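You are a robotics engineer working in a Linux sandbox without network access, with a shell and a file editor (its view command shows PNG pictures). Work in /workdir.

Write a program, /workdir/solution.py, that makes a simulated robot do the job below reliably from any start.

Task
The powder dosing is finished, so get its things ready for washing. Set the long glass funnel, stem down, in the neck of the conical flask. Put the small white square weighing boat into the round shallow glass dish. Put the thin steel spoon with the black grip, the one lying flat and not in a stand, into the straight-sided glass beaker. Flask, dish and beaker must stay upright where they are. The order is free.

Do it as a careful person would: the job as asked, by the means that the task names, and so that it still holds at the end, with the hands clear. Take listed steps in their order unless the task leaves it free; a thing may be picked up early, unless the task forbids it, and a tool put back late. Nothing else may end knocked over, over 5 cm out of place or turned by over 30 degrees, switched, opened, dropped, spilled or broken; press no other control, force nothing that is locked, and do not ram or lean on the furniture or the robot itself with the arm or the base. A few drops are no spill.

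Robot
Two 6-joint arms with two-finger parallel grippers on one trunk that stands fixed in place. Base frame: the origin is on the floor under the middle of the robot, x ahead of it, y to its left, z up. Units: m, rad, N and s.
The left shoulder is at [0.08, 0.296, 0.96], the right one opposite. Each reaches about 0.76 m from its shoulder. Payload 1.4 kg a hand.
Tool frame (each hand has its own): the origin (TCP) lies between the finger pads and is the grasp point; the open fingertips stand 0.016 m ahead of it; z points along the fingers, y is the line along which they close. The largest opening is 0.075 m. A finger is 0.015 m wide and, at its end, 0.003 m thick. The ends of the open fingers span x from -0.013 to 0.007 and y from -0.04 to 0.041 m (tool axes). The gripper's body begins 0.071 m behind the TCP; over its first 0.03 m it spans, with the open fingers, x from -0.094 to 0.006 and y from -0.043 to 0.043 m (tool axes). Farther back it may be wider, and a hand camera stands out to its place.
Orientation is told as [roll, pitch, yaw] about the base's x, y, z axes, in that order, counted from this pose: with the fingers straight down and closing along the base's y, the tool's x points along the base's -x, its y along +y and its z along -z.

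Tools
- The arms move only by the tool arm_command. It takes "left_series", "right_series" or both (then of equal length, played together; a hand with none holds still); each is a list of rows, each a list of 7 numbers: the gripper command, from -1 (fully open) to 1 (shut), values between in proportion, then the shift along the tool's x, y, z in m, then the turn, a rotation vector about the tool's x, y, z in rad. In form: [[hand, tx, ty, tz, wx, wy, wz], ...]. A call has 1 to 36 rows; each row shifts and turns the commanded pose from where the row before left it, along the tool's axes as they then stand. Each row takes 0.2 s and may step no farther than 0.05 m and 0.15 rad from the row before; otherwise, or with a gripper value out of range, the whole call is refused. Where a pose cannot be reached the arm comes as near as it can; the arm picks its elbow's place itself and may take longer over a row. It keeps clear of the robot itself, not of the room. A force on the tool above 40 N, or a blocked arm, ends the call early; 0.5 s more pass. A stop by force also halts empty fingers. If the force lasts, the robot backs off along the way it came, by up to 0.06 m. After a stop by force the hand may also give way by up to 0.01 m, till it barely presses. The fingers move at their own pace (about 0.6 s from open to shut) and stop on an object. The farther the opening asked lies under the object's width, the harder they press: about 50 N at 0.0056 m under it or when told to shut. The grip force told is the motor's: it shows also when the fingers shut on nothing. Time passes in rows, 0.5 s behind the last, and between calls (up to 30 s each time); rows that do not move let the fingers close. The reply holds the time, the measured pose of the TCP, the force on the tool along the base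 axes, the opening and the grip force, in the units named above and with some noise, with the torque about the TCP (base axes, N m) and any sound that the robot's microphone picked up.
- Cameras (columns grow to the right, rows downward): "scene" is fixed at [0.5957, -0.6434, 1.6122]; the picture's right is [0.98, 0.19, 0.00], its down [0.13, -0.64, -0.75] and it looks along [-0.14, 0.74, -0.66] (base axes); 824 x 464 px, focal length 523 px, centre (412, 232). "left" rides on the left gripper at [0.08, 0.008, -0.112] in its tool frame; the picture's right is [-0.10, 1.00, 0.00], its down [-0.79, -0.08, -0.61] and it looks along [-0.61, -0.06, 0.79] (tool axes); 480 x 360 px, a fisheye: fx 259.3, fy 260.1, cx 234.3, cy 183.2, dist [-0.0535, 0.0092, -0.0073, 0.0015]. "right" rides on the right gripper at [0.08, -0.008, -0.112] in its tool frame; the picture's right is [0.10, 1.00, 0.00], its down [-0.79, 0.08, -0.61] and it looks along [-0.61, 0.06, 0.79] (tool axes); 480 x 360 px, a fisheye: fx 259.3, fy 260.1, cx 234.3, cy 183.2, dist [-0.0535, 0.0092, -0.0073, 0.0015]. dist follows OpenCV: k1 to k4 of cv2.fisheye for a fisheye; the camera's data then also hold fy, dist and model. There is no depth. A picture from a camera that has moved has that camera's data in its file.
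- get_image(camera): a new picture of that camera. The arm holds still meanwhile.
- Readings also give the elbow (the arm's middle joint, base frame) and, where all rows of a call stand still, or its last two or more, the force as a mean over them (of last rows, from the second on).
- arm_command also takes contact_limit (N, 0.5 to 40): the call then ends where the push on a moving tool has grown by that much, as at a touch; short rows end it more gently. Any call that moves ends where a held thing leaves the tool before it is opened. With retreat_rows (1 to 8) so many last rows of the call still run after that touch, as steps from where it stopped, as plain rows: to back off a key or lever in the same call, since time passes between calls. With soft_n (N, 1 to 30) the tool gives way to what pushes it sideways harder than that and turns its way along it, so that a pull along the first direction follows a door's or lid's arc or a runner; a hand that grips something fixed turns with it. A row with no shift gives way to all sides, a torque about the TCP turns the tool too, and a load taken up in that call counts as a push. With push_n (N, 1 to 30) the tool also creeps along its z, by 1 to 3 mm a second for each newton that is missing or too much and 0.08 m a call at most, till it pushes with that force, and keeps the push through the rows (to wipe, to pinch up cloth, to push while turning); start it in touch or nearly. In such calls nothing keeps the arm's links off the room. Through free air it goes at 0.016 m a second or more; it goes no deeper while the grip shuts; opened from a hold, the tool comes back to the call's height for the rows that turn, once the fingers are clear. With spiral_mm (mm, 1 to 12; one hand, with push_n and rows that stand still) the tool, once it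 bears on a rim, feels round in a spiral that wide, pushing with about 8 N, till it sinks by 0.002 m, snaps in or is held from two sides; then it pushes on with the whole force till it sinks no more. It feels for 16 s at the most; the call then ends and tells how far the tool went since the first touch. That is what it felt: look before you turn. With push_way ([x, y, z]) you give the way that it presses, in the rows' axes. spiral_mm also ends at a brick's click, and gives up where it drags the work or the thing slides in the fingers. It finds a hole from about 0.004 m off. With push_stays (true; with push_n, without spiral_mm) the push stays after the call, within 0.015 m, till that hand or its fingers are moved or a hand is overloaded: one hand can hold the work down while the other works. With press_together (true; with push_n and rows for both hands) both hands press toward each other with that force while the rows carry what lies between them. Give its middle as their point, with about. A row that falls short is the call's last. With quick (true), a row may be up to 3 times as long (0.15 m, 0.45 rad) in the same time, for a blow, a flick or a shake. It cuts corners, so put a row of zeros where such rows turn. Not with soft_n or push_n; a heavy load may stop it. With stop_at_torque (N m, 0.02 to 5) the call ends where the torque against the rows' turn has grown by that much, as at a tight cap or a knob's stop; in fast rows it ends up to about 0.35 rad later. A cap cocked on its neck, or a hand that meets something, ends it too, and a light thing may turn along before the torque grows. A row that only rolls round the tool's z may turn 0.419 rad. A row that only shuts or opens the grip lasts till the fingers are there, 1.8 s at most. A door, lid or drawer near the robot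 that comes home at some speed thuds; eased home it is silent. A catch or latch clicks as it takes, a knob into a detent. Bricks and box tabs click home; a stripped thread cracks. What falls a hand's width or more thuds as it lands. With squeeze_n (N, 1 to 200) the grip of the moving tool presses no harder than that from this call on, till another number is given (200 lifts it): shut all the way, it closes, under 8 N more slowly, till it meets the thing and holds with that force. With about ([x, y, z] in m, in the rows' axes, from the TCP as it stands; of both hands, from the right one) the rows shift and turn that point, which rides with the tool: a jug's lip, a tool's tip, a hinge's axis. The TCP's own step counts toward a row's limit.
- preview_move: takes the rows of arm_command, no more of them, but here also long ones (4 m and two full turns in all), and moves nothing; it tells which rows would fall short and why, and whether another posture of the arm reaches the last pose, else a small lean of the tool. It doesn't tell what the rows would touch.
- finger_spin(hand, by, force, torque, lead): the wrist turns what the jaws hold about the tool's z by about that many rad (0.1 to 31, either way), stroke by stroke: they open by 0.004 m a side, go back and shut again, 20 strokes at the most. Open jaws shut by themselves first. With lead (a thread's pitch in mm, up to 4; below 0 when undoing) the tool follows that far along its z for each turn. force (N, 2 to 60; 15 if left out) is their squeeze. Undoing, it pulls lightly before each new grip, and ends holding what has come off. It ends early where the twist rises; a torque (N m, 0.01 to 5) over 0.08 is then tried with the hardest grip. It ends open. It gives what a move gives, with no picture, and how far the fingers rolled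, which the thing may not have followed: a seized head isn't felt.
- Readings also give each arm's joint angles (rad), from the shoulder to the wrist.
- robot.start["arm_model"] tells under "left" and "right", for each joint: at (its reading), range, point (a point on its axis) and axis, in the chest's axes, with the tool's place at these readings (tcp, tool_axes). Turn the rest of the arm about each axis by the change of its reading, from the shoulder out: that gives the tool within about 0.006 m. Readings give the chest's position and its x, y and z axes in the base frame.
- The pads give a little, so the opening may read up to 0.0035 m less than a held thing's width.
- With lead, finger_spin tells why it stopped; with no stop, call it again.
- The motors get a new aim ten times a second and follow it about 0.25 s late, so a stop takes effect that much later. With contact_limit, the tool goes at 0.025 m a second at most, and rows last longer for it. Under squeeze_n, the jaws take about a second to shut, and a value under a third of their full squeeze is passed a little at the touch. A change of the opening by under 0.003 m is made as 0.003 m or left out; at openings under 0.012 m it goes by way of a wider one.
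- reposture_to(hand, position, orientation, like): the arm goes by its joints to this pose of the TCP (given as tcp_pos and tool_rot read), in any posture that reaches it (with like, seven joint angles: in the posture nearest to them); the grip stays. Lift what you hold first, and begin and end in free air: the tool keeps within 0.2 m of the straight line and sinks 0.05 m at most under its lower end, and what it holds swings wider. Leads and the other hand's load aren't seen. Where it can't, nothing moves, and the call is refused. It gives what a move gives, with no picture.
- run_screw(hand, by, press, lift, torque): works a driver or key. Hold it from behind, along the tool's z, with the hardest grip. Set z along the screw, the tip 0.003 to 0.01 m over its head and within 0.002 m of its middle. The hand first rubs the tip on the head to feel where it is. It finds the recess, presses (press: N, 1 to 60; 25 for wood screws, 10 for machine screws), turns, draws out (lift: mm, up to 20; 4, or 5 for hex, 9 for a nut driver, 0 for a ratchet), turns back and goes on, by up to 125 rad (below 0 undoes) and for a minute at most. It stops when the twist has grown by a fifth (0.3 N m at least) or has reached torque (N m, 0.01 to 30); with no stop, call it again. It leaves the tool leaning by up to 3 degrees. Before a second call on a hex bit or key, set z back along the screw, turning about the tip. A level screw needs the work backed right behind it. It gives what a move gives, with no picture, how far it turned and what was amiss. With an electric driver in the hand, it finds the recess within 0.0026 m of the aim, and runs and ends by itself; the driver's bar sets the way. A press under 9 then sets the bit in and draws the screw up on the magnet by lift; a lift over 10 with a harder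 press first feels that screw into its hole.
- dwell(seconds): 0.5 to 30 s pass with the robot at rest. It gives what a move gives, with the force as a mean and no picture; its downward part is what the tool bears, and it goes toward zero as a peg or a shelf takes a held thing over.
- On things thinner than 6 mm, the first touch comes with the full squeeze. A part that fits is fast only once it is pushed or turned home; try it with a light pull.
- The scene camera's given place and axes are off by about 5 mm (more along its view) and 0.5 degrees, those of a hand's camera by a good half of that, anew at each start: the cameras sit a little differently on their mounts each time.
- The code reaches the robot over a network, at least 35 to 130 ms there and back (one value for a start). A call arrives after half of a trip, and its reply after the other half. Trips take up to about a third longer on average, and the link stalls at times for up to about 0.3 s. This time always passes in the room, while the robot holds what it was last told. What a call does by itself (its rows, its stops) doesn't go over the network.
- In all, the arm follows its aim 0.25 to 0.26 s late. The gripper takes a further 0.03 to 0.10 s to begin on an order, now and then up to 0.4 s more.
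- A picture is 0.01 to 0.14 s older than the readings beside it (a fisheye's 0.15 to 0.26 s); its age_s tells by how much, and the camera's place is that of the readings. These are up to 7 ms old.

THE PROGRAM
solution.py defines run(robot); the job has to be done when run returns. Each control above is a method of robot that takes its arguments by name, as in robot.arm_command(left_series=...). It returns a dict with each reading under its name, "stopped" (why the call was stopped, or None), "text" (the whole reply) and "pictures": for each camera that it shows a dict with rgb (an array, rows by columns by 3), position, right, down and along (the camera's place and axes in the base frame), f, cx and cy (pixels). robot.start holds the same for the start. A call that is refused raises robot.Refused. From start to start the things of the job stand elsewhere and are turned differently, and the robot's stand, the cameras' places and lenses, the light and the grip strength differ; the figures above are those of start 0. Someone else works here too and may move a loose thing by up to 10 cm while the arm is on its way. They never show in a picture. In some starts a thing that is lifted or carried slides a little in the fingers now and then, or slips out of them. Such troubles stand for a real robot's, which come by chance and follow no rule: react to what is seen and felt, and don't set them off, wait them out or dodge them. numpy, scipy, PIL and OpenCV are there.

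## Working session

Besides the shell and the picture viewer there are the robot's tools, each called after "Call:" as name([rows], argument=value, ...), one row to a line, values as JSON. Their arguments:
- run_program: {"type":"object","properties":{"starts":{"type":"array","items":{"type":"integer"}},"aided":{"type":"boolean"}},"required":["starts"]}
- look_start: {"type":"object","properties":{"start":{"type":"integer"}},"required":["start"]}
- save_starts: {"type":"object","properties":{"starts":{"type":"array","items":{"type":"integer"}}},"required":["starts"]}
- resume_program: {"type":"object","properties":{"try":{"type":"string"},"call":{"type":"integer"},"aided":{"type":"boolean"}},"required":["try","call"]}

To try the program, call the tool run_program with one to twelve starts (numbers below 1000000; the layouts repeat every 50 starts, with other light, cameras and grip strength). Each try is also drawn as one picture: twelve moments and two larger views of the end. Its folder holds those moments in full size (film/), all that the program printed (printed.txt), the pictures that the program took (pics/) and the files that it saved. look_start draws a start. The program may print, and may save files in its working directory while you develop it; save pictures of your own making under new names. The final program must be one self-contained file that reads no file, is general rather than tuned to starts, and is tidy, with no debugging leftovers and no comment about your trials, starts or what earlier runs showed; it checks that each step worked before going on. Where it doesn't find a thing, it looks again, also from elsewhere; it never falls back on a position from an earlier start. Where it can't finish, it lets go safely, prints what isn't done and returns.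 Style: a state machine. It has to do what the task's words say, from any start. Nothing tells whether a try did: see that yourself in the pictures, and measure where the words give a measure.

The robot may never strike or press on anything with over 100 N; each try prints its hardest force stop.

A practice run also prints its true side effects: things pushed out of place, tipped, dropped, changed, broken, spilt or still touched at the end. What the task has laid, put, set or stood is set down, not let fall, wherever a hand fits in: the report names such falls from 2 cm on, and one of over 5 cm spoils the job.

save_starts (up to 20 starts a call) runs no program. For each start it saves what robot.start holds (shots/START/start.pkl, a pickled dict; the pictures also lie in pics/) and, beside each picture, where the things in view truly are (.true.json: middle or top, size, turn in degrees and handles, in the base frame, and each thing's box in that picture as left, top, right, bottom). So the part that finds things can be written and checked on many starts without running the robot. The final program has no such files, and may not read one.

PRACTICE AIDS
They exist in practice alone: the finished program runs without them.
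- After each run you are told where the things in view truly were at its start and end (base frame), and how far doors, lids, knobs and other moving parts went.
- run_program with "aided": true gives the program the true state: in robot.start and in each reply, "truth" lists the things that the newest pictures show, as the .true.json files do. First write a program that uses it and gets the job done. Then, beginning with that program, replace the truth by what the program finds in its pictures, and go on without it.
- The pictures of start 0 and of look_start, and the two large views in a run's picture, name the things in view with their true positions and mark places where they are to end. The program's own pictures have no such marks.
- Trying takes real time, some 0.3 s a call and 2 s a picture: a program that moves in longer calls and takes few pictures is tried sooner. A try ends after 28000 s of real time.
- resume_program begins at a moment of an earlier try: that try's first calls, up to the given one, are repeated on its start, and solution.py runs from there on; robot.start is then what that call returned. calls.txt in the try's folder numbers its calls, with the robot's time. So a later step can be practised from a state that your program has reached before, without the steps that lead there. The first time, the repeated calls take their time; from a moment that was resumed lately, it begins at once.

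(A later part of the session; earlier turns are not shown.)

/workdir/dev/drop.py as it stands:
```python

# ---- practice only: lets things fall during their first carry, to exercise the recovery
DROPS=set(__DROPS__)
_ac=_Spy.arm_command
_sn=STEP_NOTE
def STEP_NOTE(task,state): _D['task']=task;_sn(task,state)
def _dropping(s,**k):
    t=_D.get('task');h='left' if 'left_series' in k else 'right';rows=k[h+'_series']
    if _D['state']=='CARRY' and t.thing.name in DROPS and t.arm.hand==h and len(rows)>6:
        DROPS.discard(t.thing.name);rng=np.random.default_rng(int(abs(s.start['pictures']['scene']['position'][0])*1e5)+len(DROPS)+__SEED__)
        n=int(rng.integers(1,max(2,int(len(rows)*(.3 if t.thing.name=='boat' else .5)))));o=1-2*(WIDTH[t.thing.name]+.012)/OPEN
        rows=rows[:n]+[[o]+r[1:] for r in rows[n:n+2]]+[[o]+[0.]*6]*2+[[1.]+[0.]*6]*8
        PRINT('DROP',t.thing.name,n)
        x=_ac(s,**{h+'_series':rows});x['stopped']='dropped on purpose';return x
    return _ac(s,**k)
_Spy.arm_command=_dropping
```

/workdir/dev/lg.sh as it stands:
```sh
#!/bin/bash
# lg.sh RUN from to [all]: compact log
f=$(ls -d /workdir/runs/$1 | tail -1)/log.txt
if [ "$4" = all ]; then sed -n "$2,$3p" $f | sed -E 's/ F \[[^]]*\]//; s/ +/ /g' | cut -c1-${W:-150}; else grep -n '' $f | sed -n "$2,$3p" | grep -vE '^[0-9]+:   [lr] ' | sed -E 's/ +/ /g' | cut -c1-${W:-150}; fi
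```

Call:
run_program(starts=[19,14,31,2,4,6,10,11], aided=true)

```text
start 19: the program ran to its end; ended at 293 s after 171 calls; force stops 0; side effects: none; picture: runs/011_start19/film.png
truly, at the start (base frame, m): glass funnel middle [0.495, -0.05, 0.934], turned 180.0 degrees; conical flask middle [0.685, -0.089, 0.982], turned 178.0 degrees; white weighing boat middle [0.583, 0.292, 0.915], turned -168.0 degrees; petri dish middle [0.445, 0.137, 0.917], turned 102.0 degrees; powder spoon middle [0.46, -0.25, 0.924], turned -179.0 degrees; lab beaker middle [0.61, -0.398, 0.957], turned -161.0 degrees; balance front door middle [0.642, 0.37, 1.099], slid to 0.0 (shut 0.0, open 0.16); balance power key middle [0.677, 0.195, 0.959], slid to -0.0 (shut 0.0, open 0.002); analytical balance cord middle [0.578, 0.602, 0.919]; analytical balance middle [0.737, 0.342, 1.072], turned -90.0 degrees; glass vial middle [0.737, 0.378, 1.034], turned -90.0 degrees; weighing pan middle [0.737, 0.379, 0.998], slid to 0.0 (shut 0.0, open 0.003)
truly, at the end (base frame, m): glass funnel middle [0.685, -0.089, 1.029], turned 163.0 degrees; conical flask middle [0.685, -0.088, 0.982], turned 178.0 degrees; white weighing boat middle [0.444, 0.136, 0.919], turned 156.0 degrees; petri dish middle [0.445, 0.137, 0.917], turned 102.0 degrees; powder spoon middle [0.607, -0.396, 0.971], turned 165.0 degrees; lab beaker middle [0.61, -0.398, 0.957], turned -161.0 degrees; balance front door middle [0.642, 0.37, 1.099], slid to 0.0 (shut 0.0, open 0.16); acrylic cabinet door middle [0.708, -0.432, 1.163], turned to 0.0 degrees (shut 0.0, open 100.0)
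truly, parts that move: balance front door slides from 0 (shut) to 160 (open) mm: 0 at the start, 0 to 0 on the way, 0 at the end; balance power key slides from 0 (shut) to 2 (open) mm: -0 at the start, -0 to -0 on the way, -0 at the end; weighing pan slides from 0 (shut) to 3 (open) mm: 0 at the start, 0 to 0 on the way, 0 at the end; acrylic cabinet door turns from 0 (shut) to 100 (open) degrees: 0 at the start, 0 to 0 on the way, 0 at the end; balance far door slides from 0 (shut) to 160 (open) mm: 0 at the start, 0 to 0 on the way, 0 at the end; balance tare key slides from 0 (shut) to 2 (open) mm: -0 at the start, -0 to -0 on the way, -0 at the end; balance calibrate key slides from 0 (shut) to 2 (open) mm: -0 at the start, -0 to -0 on the way, -0 at the end; lower acrylic tray slides from 0 (shut) to 170 (open) mm: 0 at the start, 0 to 0 on the way, 0 at the end
Could not bring the thing over its vessel: the right arm stopped: dropped on purpose
The boat is in the dish.
The spoon is in the beaker.
The funnel is in the flask.

start 14: the program ran to its end; ended at 285 s after 166 calls; force stops 0; side effects: none; picture: runs/011_start14/film.png
truly, at the start (base frame, m): glass funnel middle [0.495, 0.1, 0.934], turned 180.0 degrees; conical flask middle [0.711, -0.023, 0.982], turned -151.0 degrees; white weighing boat middle [0.399, 0.257, 0.915], turned 3.0 degrees; petri dish middle [0.549, 0.299, 0.917], turned -13.0 degrees; powder spoon middle [0.46, -0.1, 0.924], turned -179.0 degrees; lab beaker middle [0.589, -0.252, 0.957], turned 156.0 degrees; balance power key middle [0.677, 0.345, 0.959], slid to -0.0 (shut 0.0, open 0.002); balance front door middle [0.642, 0.52, 1.099], slid to 0.0 (shut 0.0, open 0.16); balance tare key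 middle [0.717, 0.345, 0.959], slid to -0.0 (shut 0.0, open 0.002)
truly, at the end (base frame, m): glass funnel middle [0.71, -0.022, 1.029], turned 137.0 degrees; conical flask middle [0.71, -0.024, 0.982], turned -150.0 degrees; white weighing boat middle [0.549, 0.299, 0.919], turned -1.0 degrees; petri dish middle [0.549, 0.299, 0.917], turned -13.0 degrees; powder spoon middle [0.586, -0.253, 0.971], turned -170.0 degrees; lab beaker middle [0.589, -0.252, 0.957], turned 156.0 degrees; balance front door middle [0.642, 0.52, 1.099], slid to 0.0 (shut 0.0, open 0.16); acrylic cabinet door middle [0.708, -0.282, 1.163], turned to 0.0 degrees (shut 0.0, open 100.0)
truly, parts that move: balance power key slides from 0 (shut) to 2 (open) mm: -0 at the start, -0 to -0 on the way, -0 at the end; balance front door slides from 0 (shut) to 160 (open) mm: 0 at the start, 0 to 0 on the way, 0 at the end; balance tare key slides from 0 (shut) to 2 (open) mm: -0 at the start, -0 to -0 on the way, -0 at the end; acrylic cabinet door turns from 0 (shut) to 100 (open) degrees: 0 at the start, 0 to 0 on the way, 0 at the end; weighing pan slides from 0 (shut) to 3 (open) mm: 0 at the start, 0 to 0 on the way, 0 at the end; balance far door slides from 0 (shut) to 160 (open) mm: 0 at the start, 0 to 0 on the way, 0 at the end; balance calibrate key slides from 0 (shut) to 2 (open) mm: -0 at the start, -0 to -0 on the way, -0 at the end; lower acrylic tray slides from 0 (shut) to 170 (open) mm: 0 at the start, 0 to 0 on the way, 0 at the end
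Could not bring the thing over its vessel: the right arm stopped: dropped on purpose
The boat is in the dish.
The spoon is in the beaker.
The funnel is in the flask.

start 31: the program ran to its end; ended at 278 s after 164 calls; force stops 0; side effects: none; picture: runs/011_start31/film.png
truly, at the start (base frame, m): glass funnel middle [0.545, 0.1, 0.934], turned 180.0 degrees; conical flask middle [0.57, -0.015, 0.982], turned -71.0 degrees; white weighing boat middle [0.429, 0.395, 0.915], turned 61.0 degrees; petri dish middle [0.584, 0.225, 0.917], turned 109.0 degrees; powder spoon middle [0.51, -0.1, 0.924], turned -179.0 degrees; lab beaker middle [0.682, -0.136, 0.957], turned 127.0 degrees; balance power key middle [0.727, 0.345, 0.959], slid to -0.0 (shut 0.0, open 0.002)
truly, at the end (base frame, m): glass funnel middle [0.569, -0.015, 1.029], turned 166.0 degrees; conical flask middle [0.569, -0.015, 0.982], turned -71.0 degrees; white weighing boat middle [0.585, 0.222, 0.919], turned 80.0 degrees; petri dish middle [0.584, 0.225, 0.917], turned 109.0 degrees; powder spoon middle [0.676, -0.135, 0.971], turned -74.0 degrees; lab beaker middle [0.682, -0.136, 0.957], turned 127.0 degrees; balance front door middle [0.692, 0.52, 1.099], slid to 0.0 (shut 0.0, open 0.16)
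truly, parts that move: balance power key slides from 0 (shut) to 2 (open) mm: -0 at the start, -0 to -0 on the way, -0 at the end; balance front door slides from 0 (shut) to 160 (open) mm: 0 at the start, 0 to 0 on the way, 0 at the end; balance tare key slides from 0 (shut) to 2 (open) mm: -0 at the start, -0 to -0 on the way, -0 at the end; weighing pan slides from 0 (shut) to 3 (open) mm: 0 at the start, 0 to 0 on the way, 0 at the end; balance calibrate key slides from 0 (shut) to 2 (open) mm: -0 at the start, -0 to -0 on the way, -0 at the end; balance print key slides from 0 (shut) to 2 (open) mm: -0 at the start, -0 to -0 on the way, -0 at the end; acrylic cabinet door turns from 0 (shut) to 100 (open) degrees: 0 at the start, 0 to 0 on the way, 0 at the end; lower acrylic tray slides from 0 (shut) to 170 (open) mm: 0 at the start, 0 to 0 on the way, 0 at the end
Could not bring the thing over its vessel: the right arm stopped: dropped on purpose
The boat is in the dish.
The spoon is in the beaker.
The funnel is in the flask.

start 2: the program ran to its end; ended at 546 s after 244 calls; force stops 0; side effects: none; picture: runs/011_start2/film.png
truly, at the start (base frame, m): glass funnel middle [0.495, 0.05, 0.934], turned 180.0 degrees; conical flask middle [0.692, 0.004, 0.982], turned 153.0 degrees; white weighing boat middle [0.46, 0.15, 0.915], turned 159.0 degrees; petri dish middle [0.538, 0.296, 0.917], turned -113.0 degrees; powder spoon middle [0.46, -0.15, 0.924], turned -179.0 degrees; lab beaker middle [0.587, -0.273, 0.957], turned 167.0 degrees; balance power key middle [0.677, 0.295, 0.959], slid to -0.0 (shut 0.0, open 0.002); balance front door middle [0.642, 0.47, 1.099], slid to 0.0 (shut 0.0, open 0.16)
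truly, at the end (base frame, m): glass funnel middle [0.692, 0.003, 1.029], turned 174.0 degrees; conical flask middle [0.692, 0.005, 0.982], turned 153.0 degrees; white weighing boat middle [0.538, 0.296, 0.919], turned -179.0 degrees; petri dish middle [0.538, 0.296, 0.917], turned -113.0 degrees; powder spoon middle [0.584, -0.276, 0.972], turned -135.0 degrees; lab beaker middle [0.587, -0.274, 0.957], turned 167.0 degrees; balance front door middle [0.642, 0.47, 1.099], slid to 0.0 (shut 0.0, open 0.16); acrylic cabinet door middle [0.708, -0.332, 1.163], turned to 0.0 degrees (shut 0.0, open 100.0)
truly, parts that move: balance power key slides from 0 (shut) to 2 (open) mm: -0 at the start, -0 to -0 on the way, -0 at the end; balance front door slides from 0 (shut) to 160 (open) mm: 0 at the start, 0 to 0 on the way, 0 at the end; acrylic cabinet door turns from 0 (shut) to 100 (open) degrees: 0 at the start, 0 to 0 on the way, 0 at the end; weighing pan slides from 0 (shut) to 3 (open) mm: 0 at the start, 0 to 0 on the way, 0 at the end; balance tare key slides from 0 (shut) to 2 (open) mm: -0 at the start, -0 to -0 on the way, -0 at the end; balance calibrate key slides from 0 (shut) to 2 (open) mm: -0 at the start, -0 to -0 on the way, -0 at the end; balance far door slides from 0 (shut) to 160 (open) mm: 0 at the start, 0 to 0 on the way, 0 at the end; lower acrylic tray slides from 0 (shut) to 170 (open) mm: 0 at the start, 0 to 0 on the way, 0 at the end
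Could not bring the thing over its vessel: the right arm stopped: dropped on purpose
Could not take hold of the thing: the right arm stopped: stopped in row 4 (right hand): the arm was blocked (hand on something outside); the commanded pose is now the measured one
Could not pick the next thing, the hand and the grip: the left arm stopped: stopped in row 28 (left hand): the arm was blocked; the commanded pose is now the measured one
Could not get clear after a step that failed: the left arm stopped: stopped in row 28 (left hand): the arm was blocked; the commanded pose is now the measured one
The boat is in the dish.
The spoon is in the beaker.
The funnel is in the flask.

start 4: the program ran to its end; ended at 338 s after 189 calls; force stops 0; side effects: none; picture: runs/011_start4/film.png
truly, at the start (base frame, m): glass funnel middle [0.545, 0.1, 0.934], turned 180.0 degrees; conical flask middle [0.672, -0.106, 0.982], turned -145.0 degrees; white weighing boat middle [0.493, 0.347, 0.915], turned 37.0 degrees; petri dish middle [0.581, 0.229, 0.917], turned 118.0 degrees; powder spoon middle [0.51, -0.1, 0.924], turned -179.0 degrees; lab beaker middle [0.558, -0.241, 0.957], turned -52.0 degrees; balance power key middle [0.727, 0.345, 0.959], slid to -0.0 (shut 0.0, open 0.002)
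truly, at the end (base frame, m): glass funnel middle [0.674, -0.112, 1.029], turned 145.0 degrees; conical flask middle [0.674, -0.112, 0.982], turned -140.0 degrees; white weighing boat middle [0.583, 0.229, 0.919], turned -7.0 degrees; petri dish middle [0.581, 0.229, 0.917], turned 118.0 degrees; powder spoon middle [0.557, -0.242, 0.972], turned 8.0 degrees; lab beaker middle [0.558, -0.241, 0.957], turned -52.0 degrees
truly, parts that move: balance power key slides from 0 (shut) to 2 (open) mm: -0 at the start, -0 to -0 on the way, -0 at the end; balance front door slides from 0 (shut) to 160 (open) mm: 0 at the start, 0 to 0 on the way, 0 at the end; weighing pan slides from 0 (shut) to 3 (open) mm: 0 at the start, 0 to 0 on the way, 0 at the end; balance far door slides from 0 (shut) to 160 (open) mm: 0 at the start, 0 to 0 on the way, 0 at the end; balance tare key slides from 0 (shut) to 2 (open) mm: -0 at the start, -0 to -0 on the way, -0 at the end; balance calibrate key slides from 0 (shut) to 2 (open) mm: -0 at the start, -0 to -0 on the way, -0 at the end; acrylic cabinet door turns from 0 (shut) to 100 (open) degrees: 0 at the start, 0 to 0 on the way, 0 at the end; lower acrylic tray slides from 0 (shut) to 170 (open) mm: 0 at the start, 0 to 0 on the way, 0 at the end
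Could not bring the thing over its vessel: the right arm stopped: dropped on purpose
Could not see that the thing is in: the funnel does not show in the flask
The boat is in the dish.
The spoon is in the beaker.
NOT DONE: the funnel has not been seen in the flask.

start 6: the program ran to its end; ended at 442 s after 215 calls; force stops 0; side effects: none; picture: runs/011_start6/film.png
truly, at the start (base frame, m): glass funnel middle [0.495, 0.05, 0.934], turned 180.0 degrees; conical flask middle [0.632, -0.074, 0.982], turned -77.0 degrees; white weighing boat middle [0.527, 0.337, 0.915], turned -171.0 degrees; petri dish middle [0.571, 0.174, 0.917], turned -68.0 degrees; powder spoon middle [0.46, -0.15, 0.924], turned -179.0 degrees; lab beaker middle [0.594, -0.301, 0.957], turned 141.0 degrees; balance power key middle [0.677, 0.295, 0.959], slid to -0.0 (shut 0.0, open 0.002); balance front door middle [0.642, 0.47, 1.099], slid to 0.0 (shut 0.0, open 0.16); balance tare key middle [0.717, 0.295, 0.959], slid to -0.0 (shut 0.0, open 0.002)
truly, at the end (base frame, m): glass funnel middle [0.63, -0.068, 1.032], turned 145.0 degrees; conical flask middle [0.632, -0.074, 0.982], turned -77.0 degrees; white weighing boat middle [0.573, 0.174, 0.919], turned 166.0 degrees; petri dish middle [0.571, 0.174, 0.917], turned -69.0 degrees; lab beaker middle [0.594, -0.301, 0.957], turned 141.0 degrees; balance front door middle [0.642, 0.47, 1.099], slid to 0.0 (shut 0.0, open 0.16); balance power key middle [0.677, 0.295, 0.959], slid to -0.0 (shut 0.0, open 0.002); acrylic cabinet door middle [0.708, -0.332, 1.163], turned to 0.0 degrees (shut 0.0, open 100.0); balance tare key middle [0.717, 0.295, 0.959], slid to -0.0 (shut 0.0, open 0.002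)
truly, parts that move: balance power key slides from 0 (shut) to 2 (open) mm: -0 at the start, -0 to -0 on the way, -0 at the end; balance front door slides from 0 (shut) to 160 (open) mm: 0 at the start, 0 to 0 on the way, 0 at the end; balance tare key slides from 0 (shut) to 2 (open) mm: -0 at the start, -0 to -0 on the way, -0 at the end; acrylic cabinet door turns from 0 (shut) to 100 (open) degrees: 0 at the start, 0 to 0 on the way, 0 at the end; weighing pan slides from 0 (shut) to 3 (open) mm: 0 at the start, 0 to 0 on the way, 0 at the end; balance far door slides from 0 (shut) to 160 (open) mm: 0 at the start, 0 to 0 on the way, 0 at the end; balance calibrate key slides from 0 (shut) to 2 (open) mm: -0 at the start, -0 to -0 on the way, -0 at the end; balance print key slides from 0 (shut) to 2 (open) mm: -0 at the start, -0 to -0 on the way, -0 at the end
Could not bring the thing over its vessel: the right arm stopped: dropped on purpose
Could not take hold of the thing: the fingers did not close on the spoon as planned
Could not bring the hand over the thing: the spoon is not there
The boat is in the dish.
NOT DONE: the spoon has not been seen in the beaker.
The funnel is in the flask.

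start 10: the program ran to its end; ended at 258 s after 149 calls; force stops 0; side effects: none; picture: runs/011_start10/film.png
truly, at the start (base frame, m): glass funnel middle [0.495, 0.0, 0.934], turned 180.0 degrees; conical flask middle [0.7, -0.015, 0.982], turned 172.0 degrees; white weighing boat middle [0.533, 0.319, 0.915], turned 165.0 degrees; petri dish middle [0.642, 0.118, 0.917], turned -4.0 degrees; powder spoon middle [0.46, -0.2, 0.924], turned -179.0 degrees; lab beaker middle [0.623, -0.127, 0.957], turned -53.0 degrees; balance front door middle [0.642, 0.42, 1.099], slid to 0.0 (shut 0.0, open 0.16); balance power key middle [0.677, 0.245, 0.959], slid to -0.0 (shut 0.0, open 0.002); analytical balance middle [0.737, 0.392, 1.072], turned -90.0 degrees; glass vial middle [0.737, 0.428, 1.034], turned -90.0 degrees
truly, at the end (base frame, m): glass funnel middle [0.693, -0.015, 1.032], turned 156.0 degrees; conical flask middle [0.699, -0.016, 0.982], turned 172.0 degrees; white weighing boat middle [0.645, 0.118, 0.919], turned 162.0 degrees; petri dish middle [0.642, 0.118, 0.917], turned -4.0 degrees; powder spoon middle [0.622, -0.129, 0.972], turned -174.0 degrees; lab beaker middle [0.623, -0.127, 0.957], turned -53.0 degrees; balance front door middle [0.642, 0.42, 1.099], slid to 0.0 (shut 0.0, open 0.16); balance power key middle [0.677, 0.245, 0.959], slid to -0.0 (shut 0.0, open 0.002); acrylic cabinet door middle [0.708, -0.382, 1.163], turned to 0.0 degrees (shut 0.0, open 100.0)
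truly, parts that move: balance front door slides from 0 (shut) to 160 (open) mm: 0 at the start, 0 to 0 on the way, 0 at the end; balance power key slides from 0 (shut) to 2 (open) mm: -0 at the start, -0 to -0 on the way, -0 at the end; acrylic cabinet door turns from 0 (shut) to 100 (open) degrees: 0 at the start, 0 to 0 on the way, 0 at the end; weighing pan slides from 0 (shut) to 3 (open) mm: 0 at the start, 0 to 0 on the way, 0 at the end; balance far door slides from 0 (shut) to 160 (open) mm: 0 at the start, 0 to 0 on the way, 0 at the end; balance tare key slides from 0 (shut) to 2 (open) mm: -0 at the start, -0 to -0 on the way, -0 at the end; balance calibrate key slides from 0 (shut) to 2 (open) mm: -0 at the start, -0 to -0 on the way, -0 at the end; balance print key slides from 0 (shut) to 2 (open) mm: -0 at the start, -0 to -0 on the way, -0 at the end
Could not bring the thing over its vessel: the right arm stopped: dropped on purpose
The boat is in the dish.
The spoon is in the beaker.
The funnel is in the flask.

start 11: the program ran to its end; ended at 440 s after 229 calls; force stops 0; side effects: none; picture: runs/011_start11/film.png
truly, at the start (base frame, m): glass funnel middle [0.545, -0.1, 0.934], turned 180.0 degrees; conical flask middle [0.791, -0.152, 0.982], turned 141.0 degrees; white weighing boat middle [0.474, 0.245, 0.915], turned -82.0 degrees; petri dish middle [0.494, 0.106, 0.917], turned -126.0 degrees; powder spoon middle [0.51, -0.3, 0.924], turned -179.0 degrees; lab beaker middle [0.669, -0.414, 0.957], turned -37.0 degrees; balance power key middle [0.727, 0.145, 0.959], slid to -0.0 (shut 0.0, open 0.002)
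truly, at the end (base frame, m): glass funnel middle [0.545, -0.094, 0.934], turned 124.0 degrees; conical flask middle [0.791, -0.152, 0.982], turned 141.0 degrees; white weighing boat middle [0.494, 0.105, 0.919], turned -114.0 degrees; petri dish middle [0.494, 0.106, 0.917], turned -126.0 degrees; powder spoon middle [0.466, -0.291, 0.926], turned 76.0 degrees; lab beaker middle [0.669, -0.414, 0.957], turned -37.0 degrees; balance front door middle [0.692, 0.32, 1.099], slid to 0.0 (shut 0.0, open 0.16)
truly, parts that move: balance power key slides from 0 (shut) to 2 (open) mm: -0 at the start, -0 to -0 on the way, -0 at the end; balance front door slides from 0 (shut) to 160 (open) mm: 0 at the start, 0 to 0 on the way, 0 at the end; balance tare key slides from 0 (shut) to 2 (open) mm: -0 at the start, -0 to -0 on the way, -0 at the end; weighing pan slides from 0 (shut) to 3 (open) mm: 0 at the start, 0 to 0 on the way, 0 at the end; balance calibrate key slides from 0 (shut) to 2 (open) mm: -0 at the start, -0 to -0 on the way, -0 at the end; balance print key slides from 0 (shut) to 2 (open) mm: -0 at the start, -0 to -0 on the way, -0 at the end; acrylic cabinet door turns from 0 (shut) to 100 (open) degrees: 0 at the start, 0 to 0 on the way, 0 at the end; lower acrylic tray slides from 0 (shut) to 170 (open) mm: 0 at the start, 0 to 0 on the way, 0 at the end
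Could not bring the thing over its vessel: the right arm stopped: dropped on purpose
Could not line the thing up with the vessel's mouth: the spoon and the beaker do not both show
Could not line the thing up with the vessel's mouth: the spoon and the beaker do not both show
Could not line the thing up with the vessel's mouth: the spoon and the beaker do not both show
Could not line the thing up with the vessel's mouth: the spoon and the beaker do not both show
Could not line the thing up with the vessel's mouth: the spoon and the beaker do not both show
Could not line the thing up with the vessel's mouth: the spoon and the beaker do not both show
Could not line the thing up with the vessel's mouth: the spoon and the beaker do not both show
Could not line the thing up with the vessel's mouth: the spoon and the beaker do not both show
Could not line the thing up with the vessel's mouth: the spoon and the beaker do not both show
Could not line the thing up with the vessel's mouth: the spoon and the beaker do not both show
Could not line the thing up with the vessel's mouth: the spoon and the beaker do not both show
Could not line the thing up with the vessel's mouth: the spoon and the beaker do not both show
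Could not line the thing up with the vessel's mouth: the spoon and the beaker do not both show
Could not line the thing up with the vessel's mouth: the spoon and the beaker do not both show
Could not line the thing up with the vessel's mouth: the spoon and the beaker do not both show
Could not line the thing up with the vessel's mouth: the spoon and the beaker do not both show
Could not line the thing up with the vessel's mouth: the spoon and the beaker do not both show
Could not line the thing up with the vessel's mouth: the spoon and the beaker do not both show
Could not line the thing up with the vessel's mouth: the spoon and the beaker do not both show
Could not line the thing up with the vessel's mouth: the spoon and the beaker do not both show
Could not line the thing up with the vessel's mouth: the spoon and the beaker do not both show
Could not line the thing up with the vessel's mouth: the spoon and the beaker do not both show
Could not line the thing up with the vessel's mouth: the spoon and the beaker do not both show
The boat is in the dish.
NOT DONE: the spoon has not been seen in the beaker.
NOT DONE: the funnel has not been seen in the flask.
```

```bash
cd /workdir/dev; n=$(grep -n DROP ../runs/011_start2/log.txt | head -1 | cut -d: -f1); W=170 ./lg.sh 011_start2 $n $((n+140)) all | grep -v "^v.* scene\|settled" | cut -c1-140
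```

```text
DROP spoon 17
 r 29 d175.1 t 94.4 o 0.0 0.0 z 1.104 heard: thud, thud
TROUBLE the right arm stopped: dropped on purpose
== RECOVER call 52
 r 8 d0.0 t 96.6 o 0.0 0.0 z 1.1041
 r 2 d0.0 t 98.2 o 0.0516 0.1 z 1.1042
 l 21 d398.9 t 103.1 o 0.0752 0.2 z 1.1191
 r 17 d301.0 t 107.1 o 0.0516 0.1 z 1.1187
 r 2 d0.0 t 108.4 o 0.0744 0.1 z 1.1179
== SURVEY call 57
v24 left bea .26,.25 fun .41 fla .36(.8) dis .43 boa .47 spo .53F,.54F,.47F,.31?,.49TAKEN,.54 |
v25 right bea .38 fun .40 fla .36(.8) dis .22,.21,.00? boa .34 spo .51F,.28?,.51 |
== CHOOSE call 60
spoon -0.0451 left
relay 0.02 [-0.0064 -0. -0.06 ] [-0.0082 -0.6427 -0.766 ]
== APPROACH call 60
 l 2 d0.0 t 120.5 o 0.0208 0.1 z 1.1204
 l 28 d277.8 t 126.7 o 0.0208 0.0 z 0.9842
v27 left fun .42 fla .29 spo .49 |
== GRASP call 64
 l 7 d24.2 t 130.4 o 0.0208 0.1 z 0.9528 miss [-2.7 0.7 -4.8 0.1 1. 0.1]
v28 left fun .40 fla .32,.33? spo .50(.7),.49(.7),.40?,.37?,.34?,.02? |
 l 6 d18.0 t 133.6 o 0.0208 0.1 z 0.938 miss [ 0.3 -0.6 2. -0.3 -0.1 0.1]
v29 left fun .40(.8) fla .29,.30? spo .39(.5),.38(.5) |
v30 left fun .40(.8) fla .29,.30? spo .38(.5) |
v32 left fun .41(.8) fla .29 spo .35(.5) |
 l 4 d10.8 t 137.7 o 0.0208 0.2 z 0.9333 miss [-0.4 -0.6 2.9 -0.1 -0.2 -0.2]
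 l 4 d6.1 t 139.1 o 0.0208 0.0 z 0.9311 miss [ 0.4 -0.3 0.1 -0.1 -0.2 -0.2]
 l 8 d0.0 t 141.9 o 0.002 24.5 z 0.9279
== LIFT call 74
 l 8 d43.7 t 144.1 o 0.002 24.7 z 0.9631 miss [-2.9 -2.2 -4.1 0.3 0.5 -0.2]
== CARRY call 75
== LAY_DOWN call 75
0.02 [ 0.4625 -0.024 0.9313] [ 0.6434 -0. -0.7655]
 l 19 d93.5 t 149.4 o 0.0024 25.7 z 1.0012
 l 19 d76.5 t 153.8 o 0.0024 25.6 z 0.9848
 l 10 d66.0 t 156.5 o 0.0024 25.8 z 0.9353 miss [ 0.5 -0.3 5. -0.4 -0.3 -0.4]
 l 4 d4.8 t 157.9 o 0.0024 25.6 z 0.9301 miss [ 0.3 -0.1 0.3 -0.4 -0. 0.1]
 l 2 d0.0 t 159.1 o 0.0224 0.1 z 0.93
 l 13 d91.2 t 162.4 o 0.0224 0.0 z 1.01 miss [-0.1 1.3 1.1 0.1 0. 0.1]
== SURVEY call 81
v34 left bea .33 fun .02(.8),-.02(.9),.16?,.40F,.30TAKEN,.41 fla .52(.6) dis .26(.7),.28(.7),.02? boa .41 spo .54F,.52F,.40?,.37?,.25TAKEN,.
v35 right bea .37 fun -.04(.8),.13?,.33?,.33(.8) fla .39(.7) dis .13(.7),.00? boa .34 spo .51F,.52F,.41?,.26?,.47 |
== CHOOSE call 84
 l 21 d365.3 t 180.8 o 0.0224 0.1 z 1.1144
 l 2 d0.0 t 182.2 o 0.0752 0.0 z 1.1142
spoon 0.009 right
== PREPARE call 86
v37 left bea .26,.25,.26? fun .39 fla .47(.7) dis .40 spo .49,.48,.43?,.47F,.38?,.30? boa .44 |
== APPROACH call 88
 r 2 d0.0 t 186.3 o 0.0516 0.1 z 1.1165
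 r 21 d371.5 t 191.2 o 0.0516 0.0 z 0.9976
v39 right bea .31(.6),.32(.6) fun .36 fla .60(.4) dis .42 spo .51(.8) boa .38 |
== GRASP call 92
 r 7 d27.4 t 194.7 o 0.0516 0.0 z 0.9618 miss [-2. 0.3 -3. -0.1 0.9 0.4]
v40 right bea .36(.5) fun .35 fla .61(.3) dis .30(.7),.03? spo .49(.9),.51F,.42?,.37? boa .39 |
 r 6 d20.9 t 197.8 o 0.0516 0.1 z 0.9467 miss [ 0.5 1. 4.1 0.2 -0.6 0.2]
v41 right bea .39(.5) fun .34 fla .58(.3) dis .20(.6),.22(.6),.02? spo .47(.9),.49F,.35?,.39?,.32? boa .38(.7) |
 r 5 d20.1 t 200.8 o 0.0516 0.0 z 0.9364 miss [-0.2 -2.1 0.9 0.1 -0. -0.2]
 r 4 d6.2 t 202.3 o 0.0516 0.1 z 0.9343 miss [ 0.3 1.1 -1.4 0. 0.1 0.1]
 r 4 d4.6 t 203.7 o 0.0516 0.1 z 0.9337 miss [ 0.7 0.1 -3. -0.2 -0. -0.1]
 r 8 d0.0 t 206.7 o 0.032 21.2 z 0.9326
== LIFT call 100
 r 9 d50.4 t 209.1 o 0.032 21.1 z 0.9723 miss [-0.6 -0.9 -2. -0.4 0.4 0.1]
== CARRY call 101
0.02 [0.7463 0.384 1. ]
 r 23 d240.9 t 214.4 o 0.032 21.5 z 1.1046 heard: thud
 r 23 d168.8 t 219.7 o 0.032 21.4 z 1.1641
== ALIGN call 103
 l 27 d521.2 t 225.8 o 0.0752 0.1 z 1.0762
v42 left bea .32,.32? spo .36(.6),.38(.6) | spo tip[ -7. -4. 140.] err[-0. -1. -1.] tilt 23/21
v44 right fla .26(.3) | spo tip[ -7. -4. 140.] err[-0. -1. -1.] tilt 23/21
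 r 6 d24.0 t 230.0 o 0.032 21.1 z 1.1426 miss [ 0.6 -0.1 3.1 0.1 -0.2 -0.1]
v45 left bea .31,.31? spo .37(.7),.38(.7) | spo tip[ 0. 1. 118.] err[ 1. -3. -1.] tilt 21/20
v47 right fla .42(.4) | spo tip[ 0. 1. 118.] err[ 1. -3. -1.] tilt 21/20
== LOWER call 111
 r 9 d43.9 t 234.5 o 0.032 21.0 z 1.101 miss [-0.6 1.1 2. -0.1 -0.5 0. ]
v48 left bea .30,.31? spo .37(.7) | spo tip[-6. -0. 77.] err[ 2. -4. 1.] tilt 22/20
 r 9 d50.0 t 237.5 o 0.032 20.9 z 1.0531 miss [ 0.6 -0.2 -0.4 -0.2 0.4 -0.1]
v49 left bea .32,.32? spo .46(.7) | spo tip[-16. -10. 29.] err[ 1. -3. -2.] tilt 22/20
 r 5 d12.5 t 239.7 o 0.032 20.5 z 1.0403 miss [ 0.9 -0.3 0.2 -0. -0.4 0.3]
== RELEASE call 116
 r 2 d0.0 t 240.9 o 0.0496 0.0 z 1.0407
 r 11 d66.8 t 243.7 o 0.0496 0.1 z 1.0577 miss [-0.6 1.8 -1.8 0.4 0.4 -0.2]
== CHECK call 118
v51 left bea .28 spo .50 |
v52 right bea .42(.6) fun .19(.8),.18(.8),.10?,.20? fla .28(.6) dis .27,.19,.44RECAL,.42 spo .35(.7),.36(.7) boa .28,.23 |
{'scene': np.float64(0.28267716535433074), 'left': np.float64(0.25290095317032746), 'right': np.float64(0.11136107986501692)} [0.0162 0.0134
== CHOOSE call 121
 l 27 d519.7 t 253.5 o 0.0752 0.0 z 1.115
 r 24 d241.6 t 258.9 o 0.0496 0.0 z 1.1015
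 r 2 d0.0 t 260.2 o 0.0748 0.1 z 1.1016
funnel 0.014 right
== PREPARE call 124
 l 19 d224.6 t 266.9 o 0.0752 0.0 z 1.13
v54 left bea .40 fun .62(.7) fla .42 spo .56 |
== APPROACH call 127
 r 2 d0.0 t 270.4 o 0.0356 0.1 z 1.1024
 r 22 d418.6 t 275.5 o 0.0356 0.1 z 0.9672
v56 right fun .10(.6),.11(.6),.18?,.15? fla .16,.24? dis -.01(.7),.02? boa .07(.9) |
== GRASP call 131
 r 7 d26.8 t 282.6 o 0.0356 0.1 z 0.9626 miss [ 0.1 -0.6 27.1 1.8 -2.1 -0.1]
v57 right fun .10(.6),.11(.6),.18?,.14? fla .17,.24? dis -.02(.7),.01(.6),.02? boa .06(.7),.06(.8) |
v58 right fun .09(.6),.06(.6),.18?,.14? fla .16,.17,.23? dis -.01(.6),.02? boa .06(.7),.07(.8) |
v60 right fun .08(.6),.17?,.14? fla .18,.24? dis -.01(.6),-.00(.6),.03? boa .08(.8) |
 r 9 d59.8 t 296.1 o 0.0352 0.1 z 0.9597 miss [10.5 7.5 48.7 3.5 -7.2 0.5]
v61 right fun .11(.6),.18(.5) fla .46(.6) dis .24(.5),.23(.5) |
v62 right fun .19(.5),.18(.5) fla .44(.6) dis .22(.5) |
v64 right fun .17(.5),.17(.4) fla .43(.6) dis .40(.3) |
 r 7 d27.3 t 301.4 o 0.0352 0.1 z 0.9563 miss [10.7 -3.8 21.4 0.1 -4.1 -1. ]
 r 6 d27.2 t 303.2 o 0.0352 0.0 z 0.9503 miss [ 8.2 -0.7 14.5 0.2 -2.9 -0.6]
 r 5 d16.7 t 304.7 o 0.0356 0.0 z 0.9631 stops so far: 1 stopped in row 4 (right hand): the arm was blocked (hand on something outside); the
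TROUBLE the right arm stopped: stopped in row 4 (right hand): the arm was blocked (hand on something outside); the commanded pose is now the
== RECOVER call 144
 r 2 d0.0 t 305.7 o 0.0356 0.1 z 0.9633 stops so far: 1
 r 10 d54.2 t 308.3 o 0.0356 0.1 z 1.0046 stops so far: 1 miss [ -4.7 1.4 -13.6 -0.3 2.9 0.5]
 l 19 d222.9 t 312.8 o 0.0752 0.1 z 1.1169 stops so far: 1
 r 22 d403.9 t 317.8 o 0.0356 0.0 z 1.1088 stops so far: 1
 r 2 d0.0 t 319.4 o 0.0748 0.1 z 1.1087 stops so far: 1
== SURVEY call 149
v66 left bea .25,.09,.25? fun .44 fla .02(.5),.01(.5),.43RECAL,.43(.7) dis .13,.09,.42RECAL,.42 spo .23,.24 boa .30,.31 |
v67 right bea .35 fun .12,.29,.42 fla .45(.6) dis .23,.21,.00? spo .49 boa .35 |
```

```bash
cd /workdir; ls; wc -l parts/*; cat dev/build.sh; cat dev/lg.sh; cat dev/ed.py
```

```text
dev
parts
parts_v1
parts_v2
pics
runs
shots
solution.py
start0
   86 parts/p0_head.py
   83 parts/p1_robot.py
  364 parts/p2_vision.py
  318 parts/p3_world.py
  286 parts/p4_plan.py
  449 parts/p5_task.py
 1586 total
#!/bin/bash
# build.sh [final | drop "names" seed]
cd /workdir
if [ "$1" = final ]; then cat parts/p*.py > solution.py; else cat parts/p*.py dev/debug.py > solution.py; fi
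if [ "$1" = drop ]; then sed "s/__DROPS__/'$2'.split()/; s/__SEED__/${3:-0}/" dev/drop.py >> solution.py; fi
python -m py_compile solution.py && rm -rf __pycache__
#!/bin/bash
# lg.sh RUN from to [all]: compact log
f=$(ls -d /workdir/runs/$1 | tail -1)/log.txt
if [ "$4" = all ]; then sed -n "$2,$3p" $f | sed -E 's/ F \[[^]]*\]//; s/ +/ /g' | cut -c1-${W:-150}; else grep -n '' $f | sed -n "$2,$3p" | grep -vE '^[0-9]+:   [lr] ' | sed -E 's/ +/ /g' | cut -c1-${W:-150}; fi
def sub(f,a,b):
    f='/workdir/parts/'+{0:'p0_head',1:'p1_robot',2:'p2_vision',3:'p3_world',4:'p4_plan',5:'p5_task'}[f]+'.py'
    s=open(f).read(); assert s.count(a)==1,(f,a,s.count(a)); open(f,'w').write(s.replace(a,b))
def between(f,a,b,new):
    f='/workdir/parts/'+{0:'p0_head',1:'p1_robot',2:'p2_vision',3:'p3_world',4:'p4_plan',5:'p5_task'}[f]+'.py'
    s=open(f).read(); assert s.count(a)==1,(f,a,s.count(a)); i=s.index(a);j=s.index(b,i+1); open(f,'w').write(s[:i]+new+s[j:])
```

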